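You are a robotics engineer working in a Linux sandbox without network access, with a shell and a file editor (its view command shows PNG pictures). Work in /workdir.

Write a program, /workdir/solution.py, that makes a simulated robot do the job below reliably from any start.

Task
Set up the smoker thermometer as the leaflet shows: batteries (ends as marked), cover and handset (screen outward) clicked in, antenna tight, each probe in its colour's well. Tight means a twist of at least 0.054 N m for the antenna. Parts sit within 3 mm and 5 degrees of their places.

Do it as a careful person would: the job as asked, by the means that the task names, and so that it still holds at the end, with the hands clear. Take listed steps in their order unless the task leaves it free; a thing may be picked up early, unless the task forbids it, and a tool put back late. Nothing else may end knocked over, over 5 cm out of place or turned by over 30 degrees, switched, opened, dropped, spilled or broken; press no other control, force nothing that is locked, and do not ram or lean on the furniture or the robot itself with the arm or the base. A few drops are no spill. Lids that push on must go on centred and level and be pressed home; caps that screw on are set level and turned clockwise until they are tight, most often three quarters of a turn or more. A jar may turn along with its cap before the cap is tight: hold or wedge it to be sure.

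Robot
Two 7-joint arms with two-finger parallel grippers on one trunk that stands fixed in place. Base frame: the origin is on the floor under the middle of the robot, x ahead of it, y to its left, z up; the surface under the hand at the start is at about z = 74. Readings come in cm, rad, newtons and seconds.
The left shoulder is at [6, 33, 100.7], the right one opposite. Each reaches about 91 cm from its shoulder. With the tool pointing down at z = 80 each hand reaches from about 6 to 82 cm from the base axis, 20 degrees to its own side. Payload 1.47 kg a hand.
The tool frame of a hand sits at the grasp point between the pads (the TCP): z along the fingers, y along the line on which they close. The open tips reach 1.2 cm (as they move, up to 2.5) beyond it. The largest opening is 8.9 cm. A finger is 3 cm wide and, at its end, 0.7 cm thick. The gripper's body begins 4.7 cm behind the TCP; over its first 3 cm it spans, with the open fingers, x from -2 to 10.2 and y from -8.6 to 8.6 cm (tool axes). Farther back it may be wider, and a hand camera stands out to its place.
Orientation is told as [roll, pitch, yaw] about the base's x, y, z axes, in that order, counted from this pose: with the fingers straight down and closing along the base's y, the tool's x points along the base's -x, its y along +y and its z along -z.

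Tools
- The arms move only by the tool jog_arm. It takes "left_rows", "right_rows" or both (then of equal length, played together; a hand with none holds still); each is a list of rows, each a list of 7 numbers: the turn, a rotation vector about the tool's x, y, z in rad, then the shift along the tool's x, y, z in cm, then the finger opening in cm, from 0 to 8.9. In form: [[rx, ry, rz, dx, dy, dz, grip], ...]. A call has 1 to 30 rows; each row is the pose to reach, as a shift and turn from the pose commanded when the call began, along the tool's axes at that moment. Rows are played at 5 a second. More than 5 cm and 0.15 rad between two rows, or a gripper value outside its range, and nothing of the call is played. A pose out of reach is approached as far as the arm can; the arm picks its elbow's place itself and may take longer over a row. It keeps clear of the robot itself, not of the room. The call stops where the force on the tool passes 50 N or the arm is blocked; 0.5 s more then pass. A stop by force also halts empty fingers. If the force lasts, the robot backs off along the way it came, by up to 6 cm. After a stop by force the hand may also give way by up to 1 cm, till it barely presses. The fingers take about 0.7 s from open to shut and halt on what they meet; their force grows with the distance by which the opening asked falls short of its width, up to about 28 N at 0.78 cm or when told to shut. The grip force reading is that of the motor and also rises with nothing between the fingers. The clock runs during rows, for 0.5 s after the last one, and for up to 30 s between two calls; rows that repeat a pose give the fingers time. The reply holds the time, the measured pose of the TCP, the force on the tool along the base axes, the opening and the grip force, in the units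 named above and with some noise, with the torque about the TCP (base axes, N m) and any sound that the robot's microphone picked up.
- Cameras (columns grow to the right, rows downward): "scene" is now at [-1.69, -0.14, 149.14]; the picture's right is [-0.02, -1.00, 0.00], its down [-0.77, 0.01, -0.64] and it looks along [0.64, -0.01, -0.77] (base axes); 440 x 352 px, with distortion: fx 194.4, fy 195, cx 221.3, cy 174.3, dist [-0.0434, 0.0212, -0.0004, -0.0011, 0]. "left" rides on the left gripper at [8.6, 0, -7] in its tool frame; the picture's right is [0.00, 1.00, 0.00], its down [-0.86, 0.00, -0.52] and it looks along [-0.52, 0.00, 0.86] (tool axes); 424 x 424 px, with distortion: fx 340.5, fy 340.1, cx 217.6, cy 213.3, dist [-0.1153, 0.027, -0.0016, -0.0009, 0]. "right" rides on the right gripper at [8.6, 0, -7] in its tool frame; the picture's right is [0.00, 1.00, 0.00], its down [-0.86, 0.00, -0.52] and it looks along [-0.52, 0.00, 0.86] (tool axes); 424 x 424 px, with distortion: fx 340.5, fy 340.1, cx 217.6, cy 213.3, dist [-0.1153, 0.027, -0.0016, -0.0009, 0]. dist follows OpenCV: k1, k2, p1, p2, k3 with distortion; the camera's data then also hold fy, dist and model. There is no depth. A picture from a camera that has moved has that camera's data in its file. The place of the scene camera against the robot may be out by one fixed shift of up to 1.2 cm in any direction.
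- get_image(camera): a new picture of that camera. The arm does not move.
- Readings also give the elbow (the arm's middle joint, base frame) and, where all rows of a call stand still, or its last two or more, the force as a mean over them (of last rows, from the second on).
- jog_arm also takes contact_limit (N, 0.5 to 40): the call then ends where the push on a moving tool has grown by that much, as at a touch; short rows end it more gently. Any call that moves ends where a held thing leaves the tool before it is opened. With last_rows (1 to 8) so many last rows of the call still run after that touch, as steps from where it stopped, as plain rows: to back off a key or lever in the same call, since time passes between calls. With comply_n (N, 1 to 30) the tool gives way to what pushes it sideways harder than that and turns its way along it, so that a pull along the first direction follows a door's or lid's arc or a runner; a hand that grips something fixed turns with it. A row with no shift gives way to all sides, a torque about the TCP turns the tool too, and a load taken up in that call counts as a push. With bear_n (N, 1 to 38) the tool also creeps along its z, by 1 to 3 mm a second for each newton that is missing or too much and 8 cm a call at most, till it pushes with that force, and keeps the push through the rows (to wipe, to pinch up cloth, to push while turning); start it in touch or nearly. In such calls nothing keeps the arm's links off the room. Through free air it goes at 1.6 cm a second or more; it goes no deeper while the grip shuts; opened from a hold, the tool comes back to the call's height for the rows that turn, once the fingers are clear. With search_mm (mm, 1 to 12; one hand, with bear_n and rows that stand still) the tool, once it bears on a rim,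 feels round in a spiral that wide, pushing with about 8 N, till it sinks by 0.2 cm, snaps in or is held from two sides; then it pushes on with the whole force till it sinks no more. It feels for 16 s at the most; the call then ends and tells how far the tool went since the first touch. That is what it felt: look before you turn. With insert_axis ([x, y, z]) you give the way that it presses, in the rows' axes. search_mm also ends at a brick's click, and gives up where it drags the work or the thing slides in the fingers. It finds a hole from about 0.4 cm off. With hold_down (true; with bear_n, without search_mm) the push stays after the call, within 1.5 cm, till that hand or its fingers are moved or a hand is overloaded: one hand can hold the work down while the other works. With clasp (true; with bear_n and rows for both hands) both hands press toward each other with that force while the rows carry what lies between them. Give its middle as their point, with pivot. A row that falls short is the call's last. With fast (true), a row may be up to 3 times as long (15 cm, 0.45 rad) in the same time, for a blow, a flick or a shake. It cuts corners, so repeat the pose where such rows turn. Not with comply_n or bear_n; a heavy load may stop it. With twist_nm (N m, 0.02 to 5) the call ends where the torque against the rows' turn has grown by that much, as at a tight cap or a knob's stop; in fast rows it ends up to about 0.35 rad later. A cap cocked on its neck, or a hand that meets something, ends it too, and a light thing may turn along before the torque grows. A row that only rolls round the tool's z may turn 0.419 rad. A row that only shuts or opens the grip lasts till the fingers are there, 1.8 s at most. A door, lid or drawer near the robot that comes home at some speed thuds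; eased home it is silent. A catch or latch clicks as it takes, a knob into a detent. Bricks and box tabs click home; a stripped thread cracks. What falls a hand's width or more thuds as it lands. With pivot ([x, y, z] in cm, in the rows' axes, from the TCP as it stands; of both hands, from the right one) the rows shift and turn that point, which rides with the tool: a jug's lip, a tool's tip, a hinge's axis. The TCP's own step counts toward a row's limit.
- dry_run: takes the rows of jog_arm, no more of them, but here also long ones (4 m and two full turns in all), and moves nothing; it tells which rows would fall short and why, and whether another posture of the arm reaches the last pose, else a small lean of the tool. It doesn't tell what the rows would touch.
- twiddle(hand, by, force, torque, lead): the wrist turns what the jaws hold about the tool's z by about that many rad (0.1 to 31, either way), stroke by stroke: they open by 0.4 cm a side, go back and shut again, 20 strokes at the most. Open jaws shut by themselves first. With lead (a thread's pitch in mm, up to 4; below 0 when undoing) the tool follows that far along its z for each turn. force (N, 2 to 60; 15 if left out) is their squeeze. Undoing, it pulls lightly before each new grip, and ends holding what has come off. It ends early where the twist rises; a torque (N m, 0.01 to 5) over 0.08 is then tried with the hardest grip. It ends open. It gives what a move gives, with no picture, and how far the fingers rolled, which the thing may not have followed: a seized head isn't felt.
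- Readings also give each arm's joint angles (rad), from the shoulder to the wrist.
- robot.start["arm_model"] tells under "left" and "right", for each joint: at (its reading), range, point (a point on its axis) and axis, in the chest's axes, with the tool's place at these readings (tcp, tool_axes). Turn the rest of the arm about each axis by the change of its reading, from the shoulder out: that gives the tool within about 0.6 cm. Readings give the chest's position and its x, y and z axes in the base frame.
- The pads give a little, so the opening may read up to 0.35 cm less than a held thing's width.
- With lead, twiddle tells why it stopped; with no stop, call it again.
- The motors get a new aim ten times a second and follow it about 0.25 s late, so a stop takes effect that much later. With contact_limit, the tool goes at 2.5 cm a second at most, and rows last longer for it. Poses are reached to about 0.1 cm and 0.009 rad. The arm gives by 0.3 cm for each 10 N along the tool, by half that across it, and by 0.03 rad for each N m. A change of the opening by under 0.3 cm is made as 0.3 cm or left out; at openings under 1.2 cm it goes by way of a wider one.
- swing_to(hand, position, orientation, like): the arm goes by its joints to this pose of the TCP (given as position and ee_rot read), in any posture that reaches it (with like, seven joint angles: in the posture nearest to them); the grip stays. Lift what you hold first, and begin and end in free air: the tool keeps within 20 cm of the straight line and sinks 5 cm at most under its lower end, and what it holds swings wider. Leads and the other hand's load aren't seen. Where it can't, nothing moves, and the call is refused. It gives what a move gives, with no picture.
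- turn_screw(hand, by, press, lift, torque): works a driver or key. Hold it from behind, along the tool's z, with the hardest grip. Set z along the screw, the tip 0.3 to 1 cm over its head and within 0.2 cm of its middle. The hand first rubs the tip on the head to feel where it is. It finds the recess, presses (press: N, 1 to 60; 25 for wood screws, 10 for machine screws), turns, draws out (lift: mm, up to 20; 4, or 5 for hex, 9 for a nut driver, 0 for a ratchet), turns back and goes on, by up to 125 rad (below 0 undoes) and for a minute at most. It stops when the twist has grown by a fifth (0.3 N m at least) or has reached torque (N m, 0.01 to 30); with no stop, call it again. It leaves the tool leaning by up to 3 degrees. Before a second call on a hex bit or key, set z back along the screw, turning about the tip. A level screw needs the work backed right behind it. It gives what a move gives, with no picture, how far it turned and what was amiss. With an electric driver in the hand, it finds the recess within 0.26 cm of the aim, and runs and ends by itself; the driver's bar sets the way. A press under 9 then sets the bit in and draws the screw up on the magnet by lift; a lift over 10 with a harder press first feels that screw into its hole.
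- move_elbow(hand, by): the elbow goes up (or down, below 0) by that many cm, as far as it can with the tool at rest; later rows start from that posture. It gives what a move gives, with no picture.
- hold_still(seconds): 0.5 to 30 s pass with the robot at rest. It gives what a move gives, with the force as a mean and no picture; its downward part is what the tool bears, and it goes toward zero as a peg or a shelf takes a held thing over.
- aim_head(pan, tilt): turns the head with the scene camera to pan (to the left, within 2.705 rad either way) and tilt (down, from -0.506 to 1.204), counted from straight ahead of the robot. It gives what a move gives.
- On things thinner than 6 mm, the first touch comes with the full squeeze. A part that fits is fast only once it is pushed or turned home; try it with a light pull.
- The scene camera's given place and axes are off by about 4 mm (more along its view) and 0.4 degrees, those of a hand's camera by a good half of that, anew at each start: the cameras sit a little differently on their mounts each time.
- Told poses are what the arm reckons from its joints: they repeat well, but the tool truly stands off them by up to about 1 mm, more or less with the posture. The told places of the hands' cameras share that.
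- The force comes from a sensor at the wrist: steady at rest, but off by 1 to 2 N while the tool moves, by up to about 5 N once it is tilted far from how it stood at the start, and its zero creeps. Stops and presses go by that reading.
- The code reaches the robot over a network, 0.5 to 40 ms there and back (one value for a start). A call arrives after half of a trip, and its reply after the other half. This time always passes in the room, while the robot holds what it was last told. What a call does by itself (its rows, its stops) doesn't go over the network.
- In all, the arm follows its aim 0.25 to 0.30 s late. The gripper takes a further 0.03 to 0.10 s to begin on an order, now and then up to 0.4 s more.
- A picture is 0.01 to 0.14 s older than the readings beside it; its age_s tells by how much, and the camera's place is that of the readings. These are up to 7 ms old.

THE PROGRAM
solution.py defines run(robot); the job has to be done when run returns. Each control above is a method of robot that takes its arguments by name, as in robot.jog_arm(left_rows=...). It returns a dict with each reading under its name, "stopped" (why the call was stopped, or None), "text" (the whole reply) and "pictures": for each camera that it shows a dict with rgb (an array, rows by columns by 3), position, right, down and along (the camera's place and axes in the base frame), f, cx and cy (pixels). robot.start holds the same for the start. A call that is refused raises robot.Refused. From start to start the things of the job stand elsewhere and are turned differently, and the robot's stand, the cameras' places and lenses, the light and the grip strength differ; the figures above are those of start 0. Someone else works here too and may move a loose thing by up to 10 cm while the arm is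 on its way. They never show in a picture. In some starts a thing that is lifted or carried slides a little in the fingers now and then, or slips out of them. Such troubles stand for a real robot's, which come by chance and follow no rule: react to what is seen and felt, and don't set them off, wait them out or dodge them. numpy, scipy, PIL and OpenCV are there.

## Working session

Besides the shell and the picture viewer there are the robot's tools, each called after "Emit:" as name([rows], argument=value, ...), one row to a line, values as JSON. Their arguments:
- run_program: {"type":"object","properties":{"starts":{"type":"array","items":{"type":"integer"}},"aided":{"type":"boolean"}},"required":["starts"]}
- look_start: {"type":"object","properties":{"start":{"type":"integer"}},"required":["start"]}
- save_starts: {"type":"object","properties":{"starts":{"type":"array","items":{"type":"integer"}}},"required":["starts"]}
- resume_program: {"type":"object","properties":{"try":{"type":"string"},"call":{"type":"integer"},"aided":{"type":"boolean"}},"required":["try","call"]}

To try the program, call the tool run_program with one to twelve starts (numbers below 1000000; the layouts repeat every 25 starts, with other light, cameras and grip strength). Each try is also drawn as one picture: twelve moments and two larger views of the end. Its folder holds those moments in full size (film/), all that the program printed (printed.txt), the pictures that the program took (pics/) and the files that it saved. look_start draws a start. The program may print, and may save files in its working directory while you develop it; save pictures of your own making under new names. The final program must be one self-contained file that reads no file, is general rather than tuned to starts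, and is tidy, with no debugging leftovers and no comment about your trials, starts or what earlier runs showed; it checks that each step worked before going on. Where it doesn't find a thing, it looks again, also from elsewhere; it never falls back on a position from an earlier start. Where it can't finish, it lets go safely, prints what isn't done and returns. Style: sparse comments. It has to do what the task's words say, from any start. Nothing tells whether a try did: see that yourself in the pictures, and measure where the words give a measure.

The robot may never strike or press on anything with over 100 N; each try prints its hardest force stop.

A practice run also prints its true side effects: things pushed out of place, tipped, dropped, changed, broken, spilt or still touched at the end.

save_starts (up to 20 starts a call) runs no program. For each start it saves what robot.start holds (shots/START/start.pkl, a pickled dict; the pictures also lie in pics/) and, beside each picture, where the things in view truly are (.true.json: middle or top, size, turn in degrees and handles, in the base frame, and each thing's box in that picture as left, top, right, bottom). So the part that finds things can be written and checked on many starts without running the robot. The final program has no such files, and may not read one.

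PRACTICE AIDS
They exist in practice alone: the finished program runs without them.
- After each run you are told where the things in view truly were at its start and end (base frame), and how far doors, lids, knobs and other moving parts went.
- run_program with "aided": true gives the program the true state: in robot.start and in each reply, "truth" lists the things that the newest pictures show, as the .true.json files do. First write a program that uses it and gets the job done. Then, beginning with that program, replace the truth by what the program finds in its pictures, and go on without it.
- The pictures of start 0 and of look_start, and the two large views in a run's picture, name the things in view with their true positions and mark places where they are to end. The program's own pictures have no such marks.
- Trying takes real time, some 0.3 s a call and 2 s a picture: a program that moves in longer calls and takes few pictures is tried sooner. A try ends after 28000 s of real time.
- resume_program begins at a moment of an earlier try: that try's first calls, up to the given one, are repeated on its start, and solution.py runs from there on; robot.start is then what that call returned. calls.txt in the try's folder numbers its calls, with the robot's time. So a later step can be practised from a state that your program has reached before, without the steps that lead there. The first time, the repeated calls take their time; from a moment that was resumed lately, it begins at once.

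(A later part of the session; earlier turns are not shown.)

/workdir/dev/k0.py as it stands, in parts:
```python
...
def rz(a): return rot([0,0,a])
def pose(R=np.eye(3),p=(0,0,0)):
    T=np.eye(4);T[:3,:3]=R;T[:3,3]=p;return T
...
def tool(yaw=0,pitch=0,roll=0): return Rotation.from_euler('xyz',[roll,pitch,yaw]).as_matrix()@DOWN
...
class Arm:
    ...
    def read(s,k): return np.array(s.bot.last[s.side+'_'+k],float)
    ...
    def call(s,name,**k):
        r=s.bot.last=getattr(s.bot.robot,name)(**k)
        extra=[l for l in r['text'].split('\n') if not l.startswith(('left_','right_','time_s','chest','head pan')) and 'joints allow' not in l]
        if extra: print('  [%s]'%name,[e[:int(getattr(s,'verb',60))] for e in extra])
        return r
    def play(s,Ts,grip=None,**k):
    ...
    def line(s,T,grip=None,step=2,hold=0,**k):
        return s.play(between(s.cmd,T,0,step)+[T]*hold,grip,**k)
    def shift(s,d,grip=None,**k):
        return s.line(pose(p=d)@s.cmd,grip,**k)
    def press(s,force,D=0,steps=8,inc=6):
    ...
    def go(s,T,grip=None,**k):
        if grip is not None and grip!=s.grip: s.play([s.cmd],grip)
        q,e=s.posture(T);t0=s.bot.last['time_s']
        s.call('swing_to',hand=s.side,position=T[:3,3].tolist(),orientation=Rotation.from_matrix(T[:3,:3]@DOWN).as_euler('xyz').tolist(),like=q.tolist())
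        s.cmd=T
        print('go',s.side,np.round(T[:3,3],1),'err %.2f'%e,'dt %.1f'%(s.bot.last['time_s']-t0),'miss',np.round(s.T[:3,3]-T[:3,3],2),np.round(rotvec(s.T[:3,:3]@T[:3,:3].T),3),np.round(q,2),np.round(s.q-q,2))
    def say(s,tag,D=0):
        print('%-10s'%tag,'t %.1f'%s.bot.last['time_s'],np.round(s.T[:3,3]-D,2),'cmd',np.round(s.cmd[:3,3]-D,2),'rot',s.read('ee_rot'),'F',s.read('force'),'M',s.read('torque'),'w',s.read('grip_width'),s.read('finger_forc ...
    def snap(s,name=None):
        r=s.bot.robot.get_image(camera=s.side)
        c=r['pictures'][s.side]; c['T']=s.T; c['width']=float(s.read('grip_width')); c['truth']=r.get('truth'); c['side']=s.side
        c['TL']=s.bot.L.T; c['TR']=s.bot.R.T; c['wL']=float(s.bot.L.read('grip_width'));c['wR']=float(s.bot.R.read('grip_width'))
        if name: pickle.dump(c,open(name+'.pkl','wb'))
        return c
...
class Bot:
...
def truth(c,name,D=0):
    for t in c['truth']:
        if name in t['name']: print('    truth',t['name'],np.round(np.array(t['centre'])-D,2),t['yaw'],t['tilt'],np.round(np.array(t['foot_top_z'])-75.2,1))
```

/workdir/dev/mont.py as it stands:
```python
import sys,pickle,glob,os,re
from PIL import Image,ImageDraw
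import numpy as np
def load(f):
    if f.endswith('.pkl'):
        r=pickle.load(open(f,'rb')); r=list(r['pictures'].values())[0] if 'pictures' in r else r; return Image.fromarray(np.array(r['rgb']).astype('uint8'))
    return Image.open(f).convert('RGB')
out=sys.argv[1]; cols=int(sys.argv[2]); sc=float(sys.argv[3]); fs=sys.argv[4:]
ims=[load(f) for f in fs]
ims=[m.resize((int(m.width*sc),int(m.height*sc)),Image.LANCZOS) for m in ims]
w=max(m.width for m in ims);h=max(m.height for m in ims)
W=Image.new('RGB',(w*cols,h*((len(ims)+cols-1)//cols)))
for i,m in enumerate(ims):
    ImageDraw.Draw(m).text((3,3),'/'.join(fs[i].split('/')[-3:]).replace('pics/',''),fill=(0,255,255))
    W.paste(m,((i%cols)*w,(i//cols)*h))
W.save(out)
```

```bash
cd /workdir/runs/010_start8; cat printed.txt | cut -c1-170 | grep -v -e "stopped in row" -e '^go' | head -75; python3 ../../dev/mont.py ../../v/a.png 4 0.9 c?.pkl; tail -3 calls.txt
```

```text
shut       t 8.0 [11.4  27.03  2.75] cmd [11.4 27.   2.8] rot [2.000e-03 0.000e+00 2.687e+00] F [-0.4 -0.2  0.3] M [ 0.03 -0.05  0.02] w 1.4 27.6
touch      t 16.7 [2.69 4.6  4.59] cmd [2.7  4.5  4.55] rot [ 0.    -0.003 -1.572] F [0.3 0.9 0.5] M [0.06 0.06 0.01] w 1.4 27.9
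open       t 17.7 [2.7  4.5  4.59] cmd [2.7  4.5  4.55] rot [ 0.    -0.003 -1.572] F [ 0.2 -0.2  0.4] M [0.02 0.04 0.  ] w 1.88 0.1
    truth battery [2.7 4.5 2.6] -90.0 11 [1.7 3.4]
    truth battery [-2.1 17.5  1.1] 90.0 5 [0.3 1.9]
    truth battery [ 2.9 17.5  1.1] -90.0 5 [0.3 1.9]
    truth battery cover [-1.  27.9  1.1] 83.0 0 [0.  2.2]
touch      t 21.6 [2.76 4.44 5.59] cmd [2.7  4.5  5.59] rot [ 0.    -0.003 -1.572] F [ 0.1 -0.1  0.3] M [0.01 0.04 0.  ] w 0.0 22.6
press      t 22.8 [2.62 4.49 5.53] cmd [2.57 4.58 5.17] rot [ 0.005 -0.005 -1.574] F [ 0.7 -0.9  4.1] M [ 0.03 -0.04  0.01] w 0.0 21.7
press      t 23.9 [2.59 4.5  5.43] cmd [2.45 4.64 4.75] rot [ 0.009 -0.009 -1.574] F [ 0.7 -1.4  7. ] M [0.05 0.04 0.03] w 0.0 22.0
  [jog_arm] ['heard: snap']
press      t 25.1 [2.53 4.5  5.  ] cmd [2.34 4.68 4.33] rot [ 0.009 -0.009 -1.574] F [ 0.7 -1.2  7.4] M [0.03 0.01 0.02] w 0.0 22.8
press      t 26.3 [2.54 4.49 4.98] cmd [2.22 4.73 3.91] rot [ 0.014 -0.007 -1.574] F [-0.4  0.2 13.1] M [ 0.09 -0.02  0.02] w 0.0 21.6
press      t 27.4 [2.53 4.5  4.97] cmd [2.08 4.81 3.51] rot [ 0.019 -0.009 -1.574] F [ 1.5 -0.9 16. ] M [ 0.14 -0.03  0.  ] w 0.0 22.6
press      t 28.6 [2.55 4.5  4.96] cmd [2.06 4.83 3.31] rot [ 0.021 -0.011 -1.574] F [ 0.3 -0.2 18.6] M [ 0.16 -0.01  0.01] w 0.0 22.2
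eased      t 29.6 [2.65 4.51 5.02] cmd [2.7  4.5  4.96] rot [ 0.    -0.004 -1.573] F [-0.2 -0.2  1.6] M [0.06 0.02 0.02] w 0.0 22.5
    truth battery [2.7 4.5 1.9] -90.0 3 [1.1 2.7]
    truth battery [-2.1 17.5  1.1] 90.0 6 [0.3 1.9]
    truth battery [ 2.9 17.5  1.1] -90.0 6 [0.3 1.9]
    truth battery cover [-1.  27.9  1.1] 83.0 0 [0.  2.2]
shut       t 36.7 [ 3.43 17.3   4.33] cmd [ 2.9 17.5  3.2] rot [ 0.035 -0.002 -1.567] F [-0.2 -0.6 13.7] M [ 0.09 -0.47  0.01] w 0.0 20.0
touch      t 43.0 [-2.69  4.47  4.53] cmd [-2.7   4.5   4.55] rot [ 0.     0.    -1.567] F [0.  0.  0.1] M [-0.01  0.01  0.01] w 0.0 19.8
open       t 44.2 [-2.72  4.51  4.54] cmd [-2.7   4.5   4.55] rot [ 0.     0.002 -1.567] F [-0.1 -0.3 -0.1] M [ 0.04 -0.01  0.01] w 1.88 0.1
    truth battery [2.6 4.5 1.9] -90.0 4 [1.1 2.7]
    truth battery [-2.1 17.5  1.1] 90.0 6 [0.3 1.9]
    truth battery [ 3.  17.5  1.1] -90.0 24 [0.2 2.1]
    truth battery cover [-1.  27.9  1.1] 83.0 0 [0.  2.2]
touch      t 48.5 [-2.69  4.54  4.56] cmd [-2.7   4.5   4.55] rot [ 0.     0.002 -1.567] F [ 0.2 -0.5  0.3] M [0.08 0.06 0.  ] w 0.0 22.7
press      t 49.7 [-2.86  4.62  4.14] cmd [-2.83  4.59  4.13] rot [ 0.     0.    -1.567] F [ 0.  -0.1  0.1] M [0.01 0.   0.01] w 0.0 22.9
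press      t 50.8 [-2.93  4.71  3.73] cmd [-2.96  4.69  3.71] rot [ 0.     0.    -1.567] F [-0.2 -0.5  0.1] M [ 0.07 -0.01  0.01] w 0.0 22.7
press      t 52.0 [-3.01  4.7   3.62] cmd [-3.11  4.77  3.29] rot [ 0.005 -0.002 -1.567] F [ 1.9 -1.1  3.2] M [0.05 0.03 0.  ] w 0.0 21.8
press      t 53.2 [-3.01  4.7   3.62] cmd [-3.18  4.84  2.87] rot [ 0.005 -0.002 -1.567] F [-1.1  1.   9.9] M [0.09 0.03 0.  ] w 0.0 22.0
press      t 54.4 [-3.03  4.71  3.62] cmd [-3.35  4.97  2.45] rot [ 0.012 -0.003 -1.567] F [ 0.5 -1.  13.8] M [0.2  0.03 0.03] w 0.0 22.2
press      t 55.5 [-3.04  4.71  3.61] cmd [-3.45  5.03  2.1 ] rot [ 0.016 -0.003 -1.567] F [-1.   0.5 19.6] M [0.27 0.06 0.01] w 0.0 22.1
eased      t 56.5 [-2.67  4.49  3.61] cmd [-2.7   4.5   3.61] rot [ 0.     0.    -1.568] F [ 0.  -0.1  0.3] M [ 0.   -0.02  0.  ] w 0.0 23.0
    truth battery [2.6 4.5 1.9] -90.0 4 [1.1 2.7]
    truth battery [-2.1 17.5  1.1] 90.0 6 [0.3 1.9]
    truth battery [ 3.  17.5  1.1] -90.0 24 [0.2 2.1]
    truth battery cover [-1.  27.9  1.1] 83.0 0 [0.  2.2]
shut       t 67.0 [-2.1  17.54  3.15] cmd [-2.1 17.5  3.2] rot [0.    0.    1.571] F [0.5 0.2 0.5] M [-0.02 -0.01  0.03] w 1.4 27.5
touch      t 77.0 [-0.02  4.53  4.58] cmd [0.   4.5  4.58] rot [-0.002 -0.002 -1.576] F [0.3 0.4 0.1] M [0.01 0.04 0.02] w 1.4 28.1
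open       t 78.0 [-0.02  4.53  4.58] cmd [0.   4.5  4.58] rot [-0.002 -0.002 -1.567] F [0.5 0.  0.2] M [-0.01  0.08  0.01] w 1.88 0.0
    truth battery [2.6 4.5 1.9] -90.0 4 [1.1 2.7]
    truth battery [0.  4.4 2.5] -90.0 7 [1.7 3.3]
    truth battery [ 2.9 17.5  1.1] -90.0 16 [0.2 2. ]
    truth battery cover [-1.  27.9  1.1] 83.0 0 [0.  2.2]
touch      t 81.9 [0.03 4.56 5.58] cmd [0.   4.5  5.58] rot [-0.002 -0.002 -1.567] F [0.  0.2 0.6] M [-0.05 -0.02  0.  ] w 0.0 22.9
press      t 83.0 [0.04 4.54 5.52] cmd [-0.13  4.58  5.16] rot [ 0.002 -0.003 -1.567] F [-0.2  1.   4.3] M [-0.02  0.    0.01] w 0.0 22.3
press      t 84.2 [-0.09  4.55  5.4 ] cmd [-0.27  4.69  4.74] rot [ 0.007 -0.007 -1.567] F [ 1.2 -1.2  6.8] M [-0.01  0.01  0.01] w 0.0 21.5
  [jog_arm] ['heard: snap']
press      t 85.4 [-0.16  4.56  5.01] cmd [-0.36  4.73  4.32] rot [ 0.007 -0.007 -1.567] F [ 1.8 -1.5  6.4] M [ 0.01  0.03 -0.01] w 0.0 21.6
press      t 86.6 [-0.13  4.55  4.98] cmd [-0.44  4.77  3.9 ] rot [ 0.011 -0.007 -1.567] F [-0.5  0.4 12.9] M [0.09 0.05 0.01] w 0.0 22.3
press      t 87.7 [-0.13  4.56  4.97] cmd [-0.59  4.86  3.48] rot [ 0.016 -0.009 -1.567] F [ 0.6 -0.1 17.4] M [0.11 0.06 0.01] w 0.0 22.3
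press      t 88.9 [-0.12  4.56  4.97] cmd [-0.61  4.87  3.36] rot [ 0.016 -0.009 -1.567] F [-0.1  0.1 18.8] M [0.17 0.07 0.  ] w 0.0 21.9
eased      t 89.9 [0.   4.52 5.01] cmd [0.   4.5  4.97] rot [-0.002 -0.002 -1.568] F [-0.3 -0.4  1.4] M [0.05 0.06 0.  ] w 0.0 22.4
    truth battery [2.6 4.5 1.9] -90.0 4 [1.1 2.7]
    truth battery [-0.1  4.4  1.9] -90.0 9 [1.1 2.7]
    truth battery [ 2.9 17.5  1.1] -90.0 15 [0.2 2. ]
    truth battery cover [-1.  27.9  1.1] 83.0 0 [0.  2.2]
shut       t 103.6 [-0.94 27.87  3.5 ] cmd [-1.  27.9  3.4] rot [ 0.004  0.    -0.124] F [ 0.4 -0.6  2.4] M [ 0.07 -0.01  0.  ] w 1.4 27.8
    truth battery cover [-0.1  4.5  5.6] 90.0 0 [4.5 6.7]
touch      t 131.1 [0.   4.5  5.75] cmd [0.   4.5  5.75] rot [0. 0. 0.] F [ 0.3 -0.2  0.7] M [0.04 0.03 0.  ] w 1.4 27.7
press      t 132.3 [-0.02  4.51  5.74] cmd [-0.13  4.58  5.33] rot [-0.002 -0.002  0.   ] F [ 0.1 -0.4  5.2] M [0.12 0.11 0.02] w 1.4 28.0
press      t 133.4 [-0.04  4.51  5.73] cmd [-0.27  4.66  4.91] rot [-0.002 -0.007  0.   ] F [1.2 0.3 9.5] M [0.08 0.15 0.01] w 1.4 27.8
press      t 134.6 [-0.06  4.51  5.74] cmd [-0.37  4.76  4.49] rot [-0.007 -0.012  0.   ] F [ 0.8  0.  13.8] M [0.09 0.11 0.  ] w 1.4 27.9
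  [jog_arm] ['heard: snap']
press      t 135.8 [-0.06  4.51  5.61] cmd [-0.49  4.85  4.07] rot [-0.007 -0.009  0.   ] F [ 1.7 -0.7 18.7] M [0.17 0.36 0.  ] w 1.4 27.7
press      t 136.9 [-0.07  4.52  5.61] cmd [-0.58  4.92  3.65] rot [-0.01  -0.012  0.   ] F [ 0.1  0.  24.1] M [0.2  0.37 0.02] w 1.4 27.6
eased      t 137.9 [-0.06  4.5   5.61] cmd [0.   4.5  5.61] rot [-0.003 -0.007  0.   ] F [-0.5  0.1  0.5] M [-0.11 -0.23  0.02] w 1.4 27.6
    truth battery cover [-0.1  4.5  3.2] 90.0 0 [2.1 4.3]
    truth thermometer dock [-0.1  0.   5.2] -90.0 0 [ 0.  10.5]
94 138.9 s jog_arm
95 140.4 s jog_arm
96 140.4 s get_image
```

View /workdir/v/a.png

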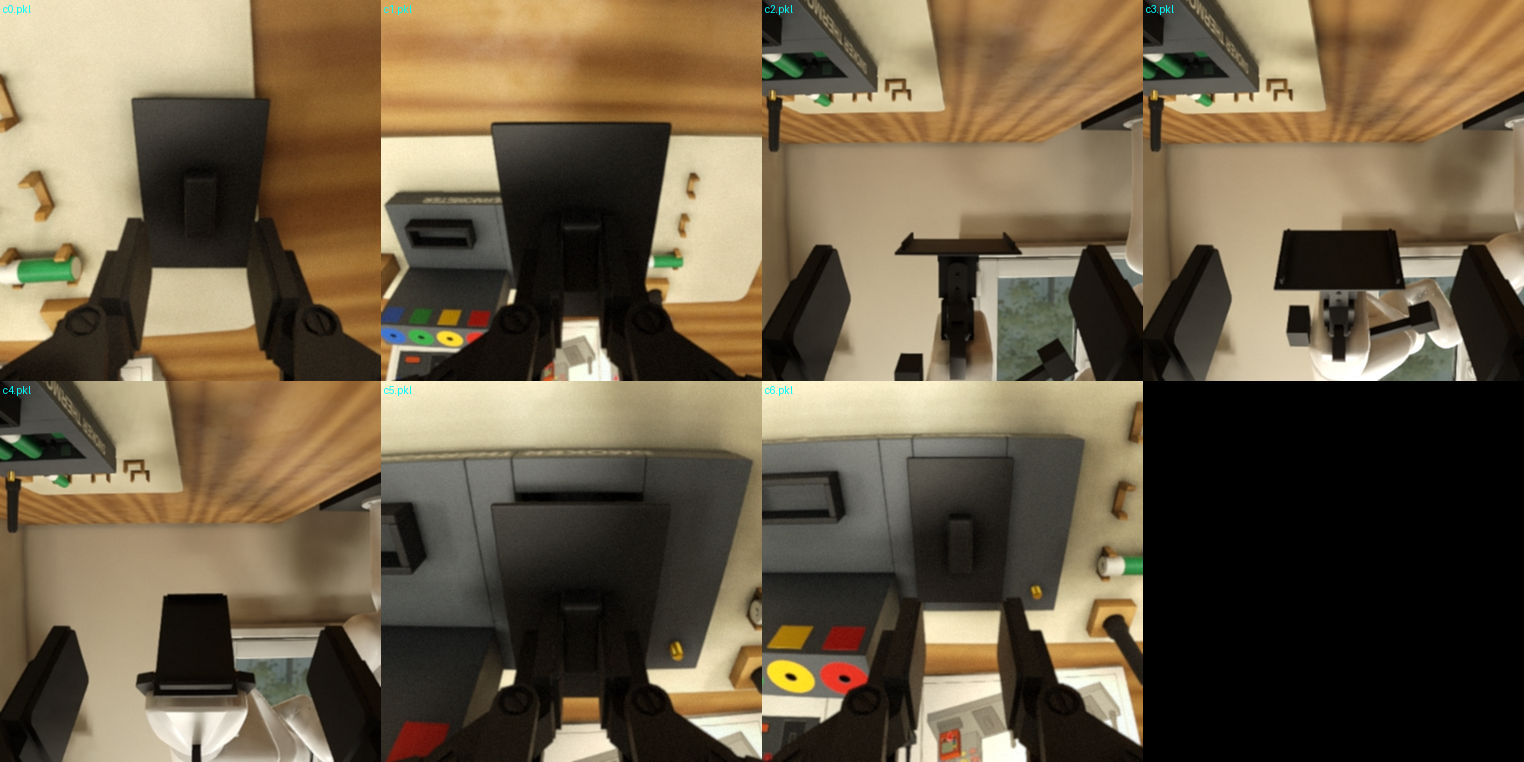

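```bash
cd /workdir; cat > dev/mk.py <<'E'
import sys,pickle
st=pickle.load(open(f'/workdir/shots/{sys.argv[1]}/start.pkl','rb'))
print(open('/workdir/dev/k0.py').read())
print('MODEL=',st['arm_model'])
print('''
def bot(robot):
    robot.start.setdefault('arm_model',MODEL); b=Bot(robot)
    for a in (b.L,b.R): a.grip=min(8.9,float(a.read('grip_width'))) if a.read('finger_force')<5 else 0
    return b
rad=np.radians
''')
E
python3 dev/mk.py 8 > solution.py; cat >> solution.py <<'E'
def run(robot):
    b=bot(robot);L=b.L;R=b.R
    D=np.array([59.2,-5.5,75.2]);L.verb=400
    L.go(pose(tool(rad(90)),D+[8.5,17.5,16]),3.5)
    L.line(pose(tool(rad(90)),D+[8.5,17.5,7.3]),hold=3);L.snap('a0')
    L.play([L.cmd],0);L.say('shut',D)
    L.shift([0,0,10],step=1,hold=2);L.snap('a1')
    L.go(pose(tool(0),D+[-14,8,22]))
    R.go(pose(tool(rad(90),rad(-60)),D+[-14,-8,14]));R.snap('a2')
    L.line(pose(tool(0,0,rad(-40)),D+[-14,8,20]),hold=3);R.snap('a3')
    R.go(pose(tool(0),D+[-20,-30,30]))
    L.go(pose(tool(rad(270)),D+[3.95,9.8,18]))
    L.line(pose(tool(rad(270)),D+[3.95,9.8,12]),hold=3);c=L.snap('a4');truth(c,'antenna',D)
    L.shift([0,0,-2.2],contact_limit=1.5,step=.1);L.say('touch',D);c=L.snap('a5');truth(c,'antenna',D)
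    L.play([pose(p=[-.07,.03,-.2])@L.cmd]*3);L.say('press',D)
    for i in range(13):
        L.play([L.cmd@pose(rz(.1*j),[0,0,.08/6.28*.1*j]) for j in(1,2,3,4,4,4)],twist_nm=0.09);L.say('turn',D)
        if b.last['stopped']: break
    c=L.snap('a6');truth(c,'antenna',D);truth(c,'dock',D)
    L.play([L.cmd],3);L.say('open',D)
    L.call('twiddle',hand='left',by=12,force=15,torque=0.07,lead=0.8);L.cmd=L.T;L.say('twiddle',D)
    c=L.snap('a7');truth(c,'antenna',D);truth(c,'dock',D)
    L.shift([0,0,8])
    L.go(pose(tool(0),D+[-20,30,30]))
    R.go(pose(tool(0),D+[4.5,-16.5,20]),3)
    R.line(pose(tool(0),D+[4.5,-16.5,12.3]),hold=3);R.snap('p0')
    R.play([R.cmd],0);R.say('shut',D)
    R.shift([0,0,12],step=1,hold=2);R.say('lift',D);c=R.snap('p1');truth(c,'green',D)
    R.line(pose(tool(0),D+[4.3,-7.25,23.3]),hold=3);c=R.snap('p2');truth(c,'green',D);R.say('over',D)
    R.shift([0,0,-3],contact_limit=1.5,step=.2);R.say('in',D)
    R.shift([0,0,-8],contact_limit=2,step=.4);R.say('in',D);c=R.snap('p3');truth(c,'green',D)
    R.press(12,D);c=R.snap('p4');truth(c,'green',D)
    R.play([R.cmd],2.5);R.shift([0,0,6]);c=R.snap('p5');truth(c,'green',D);truth(c,'dock',D)
E
```

```text
(no output)
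```

Emit:
resume_program(try="runs/010_start8", call=95, aided=true)

```text
start 8: the program ran to its end; ended at 283 s after 58 calls; force stops 0; side effects: none; picture: runs/011_start8/film.png
truly, at the start (base frame, cm): red probe middle [63.7, -26.0, 81.6], turned -90.0 degrees; yellow probe middle [63.7, -34.0, 81.6], turned -90.0 degrees; green probe middle [63.7, -22.0, 81.6], turned -90.0 degrees; blue probe middle [63.7, -30.0, 81.6], turned -90.0 degrees; battery middle [70.6, 21.5, 75.9], turned 154.0 degrees; battery middle [57.1, 12.0, 76.3], turned 90.0 degrees; battery middle [62.1, 12.0, 76.3], turned -90.0 degrees; battery cover middle [58.2, 22.4, 76.3], turned 83.0 degrees; antenna middle [67.7, 12.0, 79.1], turned -90.0 degrees; handset middle [46.0, -32.2, 75.8], turned 102.0 degrees; thermometer dock middle [59.2, -5.5, 80.4], turned -90.0 degrees; cream prep board middle [59.2, -5.5, 79.2], turned -90.0 degrees
truly, at the end (base frame, cm): red probe middle [63.7, -26.0, 81.6], turned -90.0 degrees; yellow probe middle [63.7, -34.0, 81.6], turned -90.0 degrees; green probe middle [63.5, -12.7, 82.9], turned -90.0 degrees; blue probe middle [63.7, -30.0, 81.6], turned -90.0 degrees; battery middle [62.1, 12.0, 76.3], turned -90.0 degrees; battery cover middle [59.1, -1.0, 78.4], turned 90.0 degrees; antenna middle [63.0, 4.4, 82.0], turned -173.0 degrees; handset middle [45.9, -32.2, 75.8], turned 101.0 degrees; thermometer dock middle [59.1, -5.5, 80.4], turned -90.0 degrees; cream prep board middle [59.2, -5.5, 79.2], turned -90.0 degrees; thermometer leaflet middle [86.2, -4.3, 87.3], turned -87.0 degrees
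d [ 3.88  9.83 10.56] rot [ 0.002  0.002 -0.485] F [ 0.   0.1 -0.5] M [-0.02  0.03 -0.01] w 2.95 0.0
  [twiddle] ['fingers rolled: 12.008', 'strokes: 5']
twiddle    t 247.5 [ 3.73  9.92 10.26] cmd [ 3.73  9.92 10.26] rot [-0.002  0.     0.075] F [ 0.3  0.2 -0.2] M [-0.03  0.05  0.  ] w 1.95 0.0
    truth antenna [3.8 9.9 6.8] -173.0 0 [ 2.9 10.7]
    truth thermometer dock [-0.1  0.   5.2] -90.0 0 [ 0.  10.5]
go left [ 39.2  24.5 105.2] err 0.00 dt 2.1 miss [-0.05  0.07  0.02] [0.003 0.    0.   ] [ 0.25 -0.46  0.    2.24  0.    1.37 -2.89] [ 0.02 -0.   -0.02  0.   -0.01  0.    0.01]
go right [ 63.7 -22.   95.2] err 0.00 dt 7.5 miss [ 0.01 -0.05 -0.04] [-0.002  0.002 -0.003] [ 0.19  0.41  0.    1.54 -0.    1.19 -2.95] [-0.01  0.    0.01 -0.   -0.    0.    0.01]
shut       t 262.9 [  4.5  -16.49  12.27] cmd [  4.5 -16.5  12.3] rot [-0.002  0.002 -0.003] F [-0.3 -0.4  0.4] M [ 0.07 -0.04  0.  ] w 1.48 27.4
lift       t 266.2 [  4.45 -16.53  24.31] cmd [  4.5 -16.5  24.3] rot [-0.002  0.002 -0.003] F [-0.3 -0.4 -0.1] M [ 0.07 -0.03 -0.02] w 1.48 28.2
    truth green probe [  4.5 -16.5  18.5] -90.0 0 [12.4 24.5]
    truth green probe [ 4.3 -7.3 17.5] -90.0 0 [11.5 23.6]
over       t 268.4 [ 4.24 -7.3  23.35] cmd [ 4.3  -7.25 23.3 ] rot [-0.002  0.002 -0.003] F [-0.3 -0.4  0.1] M [ 0.07 -0.06  0.  ] w 1.48 28.3
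in         t 272.1 [ 4.28 -7.22 20.24] cmd [ 4.3  -7.25 20.3 ] rot [-0.002  0.002 -0.003] F [-0.2 -0.2  0.3] M [ 0.07 -0.04  0.  ] w 1.48 28.4
  [jog_arm] ['stopped in row 19 (right hand): the force on the tool change']
in         t 276.4 [ 4.34 -7.21 13.57] cmd [ 4.3  -7.25 13.57] rot [-0.002  0.002 -0.003] F [-0.1 -0.1  0.5] M [ 0.06 -0.04 -0.01] w 1.48 28.0
    truth green probe [ 4.3 -7.2  7.7] -90.0 0 [ 1.7 13.8]
press      t 277.6 [ 4.3  -7.22 13.57] cmd [ 4.15 -7.3  13.15] rot [ 0.002 -0.003 -0.004] F [0.7 0.4 5.1] M [ 0.06 -0.02 -0.01] w 1.48 28.0
press      t 278.8 [ 4.28 -7.22 13.56] cmd [ 4.03 -7.34 12.73] rot [ 0.002 -0.007 -0.004] F [ 0.8 -0.1 10. ] M [ 0.05  0.05 -0.01] w 1.48 28.4
press      t 280.0 [ 4.28 -7.22 13.56] cmd [ 3.98 -7.36 12.52] rot [ 0.002 -0.009 -0.004] F [-0.4 -0.5 12.6] M [ 0.04  0.08 -0.01] w 1.48 27.9
eased      t 280.9 [ 4.27 -7.21 13.56] cmd [ 4.3  -7.25 13.56] rot [ 0.     0.002 -0.003] F [-0.4 -0.1  0.9] M [ 0.08 -0.02  0.  ] w 1.48 28.1
    truth green probe [ 4.2 -7.2  7.8] -90.0 0 [ 1.7 13.8]
    truth green probe [ 4.3 -7.2  7.7] -90.0 0 [ 1.7 13.8]
    truth thermometer dock [-0.1  0.   5.2] -90.0 0 [ 0.  10.5]
```

```bash
cd /workdir/runs/011*; cat printed.txt | cut -c1-570 | grep -v -e '^go' | head -32; python3 ../../dev/mont.py ../../v/a.png 4 0.9 a[0-5].pkl a7.pkl p[0-3].pkl p5.pkl; tail -3 calls.txt
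```

```text
shut       t 147.1 [ 8.47 17.49  7.27] cmd [ 8.5 17.5  7.3] rot [0.   0.   1.57] F [0.2 0.4 0.1] M [-0.07  0.02 -0.01] w 1.27 28.3
    truth antenna [3.9 9.7 8.6] 92.0 0 [ 4.7 12.5]
  [jog_arm] ["stopped in row 14 (left hand): the force on the tool changed by as much as was asked; the commanded pose now lies on the row's line, as far along as the tool got"]
touch      t 174.0 [ 3.95  9.82 10.83] cmd [ 3.95  9.8  10.83] rot [-0.002  0.    -1.574] F [0.3 0.  0.1] M [-0.01  0.08  0.01] w 1.27 27.6
    truth antenna [3.9 9.7 7.5] 92.0 0 [ 3.6 11.4]
press      t 175.2 [ 3.79  9.88 10.5 ] cmd [ 3.88  9.83 10.63] rot [-0.004  0.002 -1.574] F [-0.3  1.1 -1.6] M [0.01 0.06 0.  ] w 1.27 28.2
turn       t 177.0 [ 3.85  9.82 10.52] cmd [ 3.88  9.83 10.62] rot [-0.002  0.004 -1.969] F [ 0.3  0.1 -3.2] M [-0.02  0.06 -0.02] w 1.27 27.5
turn       t 179.2 [ 3.85  9.81 10.53] cmd [ 3.88  9.83 10.62] rot [-2.000e-03 -2.000e-03 -2.369e+00] F [ 0.2  0.  -3. ] M [-0.01  0.02  0.  ] w 1.27 27.6
turn       t 181.0 [ 3.86  9.81 10.51] cmd [ 3.88  9.83 10.61] rot [-2.000e-03 -2.000e-03 -2.766e+00] F [ 0.4  0.1 -3.1] M [-0.03  0.05 -0.01] w 1.27 28.1
turn       t 182.7 [ 3.86  9.81 10.48] cmd [ 3.88  9.83 10.61] rot [ 0.000e+00 -3.000e-03  3.115e+00] F [-0.4  0.2 -3.2] M [-0.09 -0.03  0.  ] w 1.27 28.5
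turn       t 184.5 [ 3.86  9.79 10.48] cmd [ 3.88  9.83 10.6 ] rot [ 0.    -0.003  2.714] F [ 0.2  0.1 -3.3] M [-0.05  0.06 -0.02] w 1.27 28.2
turn       t 186.7 [ 3.86  9.79 10.44] cmd [ 3.88  9.83 10.6 ] rot [ 2.000e-03 -3.000e-03  2.314e+00] F [ 0.3 -0.2 -3.2] M [0.01 0.07 0.01] w 1.27 27.7
turn       t 188.4 [ 3.84  9.77 10.48] cmd [ 3.88  9.83 10.59] rot [ 0.002 -0.003  1.913] F [-0.2  0.  -3.3] M [-0.04  0.01 -0.01] w 1.27 28.0
turn       t 190.6 [ 3.91  9.78 10.45] cmd [ 3.88  9.83 10.59] rot [ 0.002 -0.003  1.513] F [ 0.3  0.4 -2.9] M [-0.02  0.05 -0.02] w 1.27 27.7
turn       t 192.8 [ 3.89  9.79 10.44] cmd [ 3.88  9.83 10.58] rot [0.002 0.    1.115] F [ 0.3 -0.2 -3.2] M [0.02 0.04 0.02] w 1.27 27.5
turn       t 194.6 [ 3.89  9.8  10.44] cmd [ 3.88  9.83 10.58] rot [0.002 0.    0.714] F [ 0.1 -0.3 -3.6] M [ 0.02  0.1  -0.02] w 1.27 27.7
turn       t 196.3 [ 3.88  9.81 10.42] cmd [ 3.88  9.83 10.57] rot [0.002 0.002 0.314] F [-0.2  0.2 -3.2] M [-0.04  0.03 -0.01] w 1.27 28.2
turn       t 198.1 [ 3.89  9.83 10.4 ] cmd [ 3.88  9.83 10.57] rot [ 0.002  0.002 -0.087] F [-0.4  0.  -2.9] M [ 0.    0.01 -0.01] w 1.27 28.1
turn       t 199.9 [ 3.89  9.84 10.4 ] cmd [ 3.88  9.83 10.56] rot [ 0.002  0.002 -0.485] F [-0.2 -0.1 -3.2] M [-0.03  0.02 -0.02] w 1.27 27.6
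    truth antenna [3.9 9.8 7. ] 155.0 0 [ 3.1 10.9]
    truth thermometer dock [0.  0.  5.2] -90.0 0 [ 0.  10.5]
open       t 200.9 [ 3.89  9.86 10.51] cmd [ 3.88  9.83 10.56] rot [ 0.002  0.002 -0.485] F [ 0.   0.1 -0.5] M [-0.02  0.03 -0.01] w 2.95 0.0
  [twiddle] ['fingers rolled: 12.008', 'strokes: 5']
twiddle    t 247.5 [ 3.73  9.92 10.26] cmd [ 3.73  9.92 10.26] rot [-0.002  0.     0.075] F [ 0.3  0.2 -0.2] M [-0.03  0.05  0.  ] w 1.95 0.0
    truth antenna [3.8 9.9 6.8] -173.0 0 [ 2.9 10.7]
    truth thermometer dock [-0.1  0.   5.2] -90.0 0 [ 0.  10.5]
shut       t 262.9 [  4.5  -16.49  12.27] cmd [  4.5 -16.5  12.3] rot [-0.002  0.002 -0.003] F [-0.3 -0.4  0.4] M [ 0.07 -0.04  0.  ] w 1.48 27.4
lift       t 266.2 [  4.45 -16.53  24.31] cmd [  4.5 -16.5  24.3] rot [-0.002  0.002 -0.003] F [-0.3 -0.4 -0.1] M [ 0.07 -0.03 -0.02] w 1.48 28.2
    truth green probe [  4.5 -16.5  18.5] -90.0 0 [12.4 24.5]
    truth green probe [ 4.3 -7.3 17.5] -90.0 0 [11.5 23.6]
over       t 268.4 [ 4.24 -7.3  23.35] cmd [ 4.3  -7.25 23.3 ] rot [-0.002  0.002 -0.003] F [-0.3 -0.4  0.1] M [ 0.07 -0.06  0.  ] w 1.48 28.3
in         t 272.1 [ 4.28 -7.22 20.24] cmd [ 4.3  -7.25 20.3 ] rot [-0.002  0.002 -0.003] F [-0.2 -0.2  0.3] M [ 0.07 -0.04  0.  ] w 1.48 28.4
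151 281.9 s jog_arm
152 283.1 s jog_arm
153 283.1 s get_image
```

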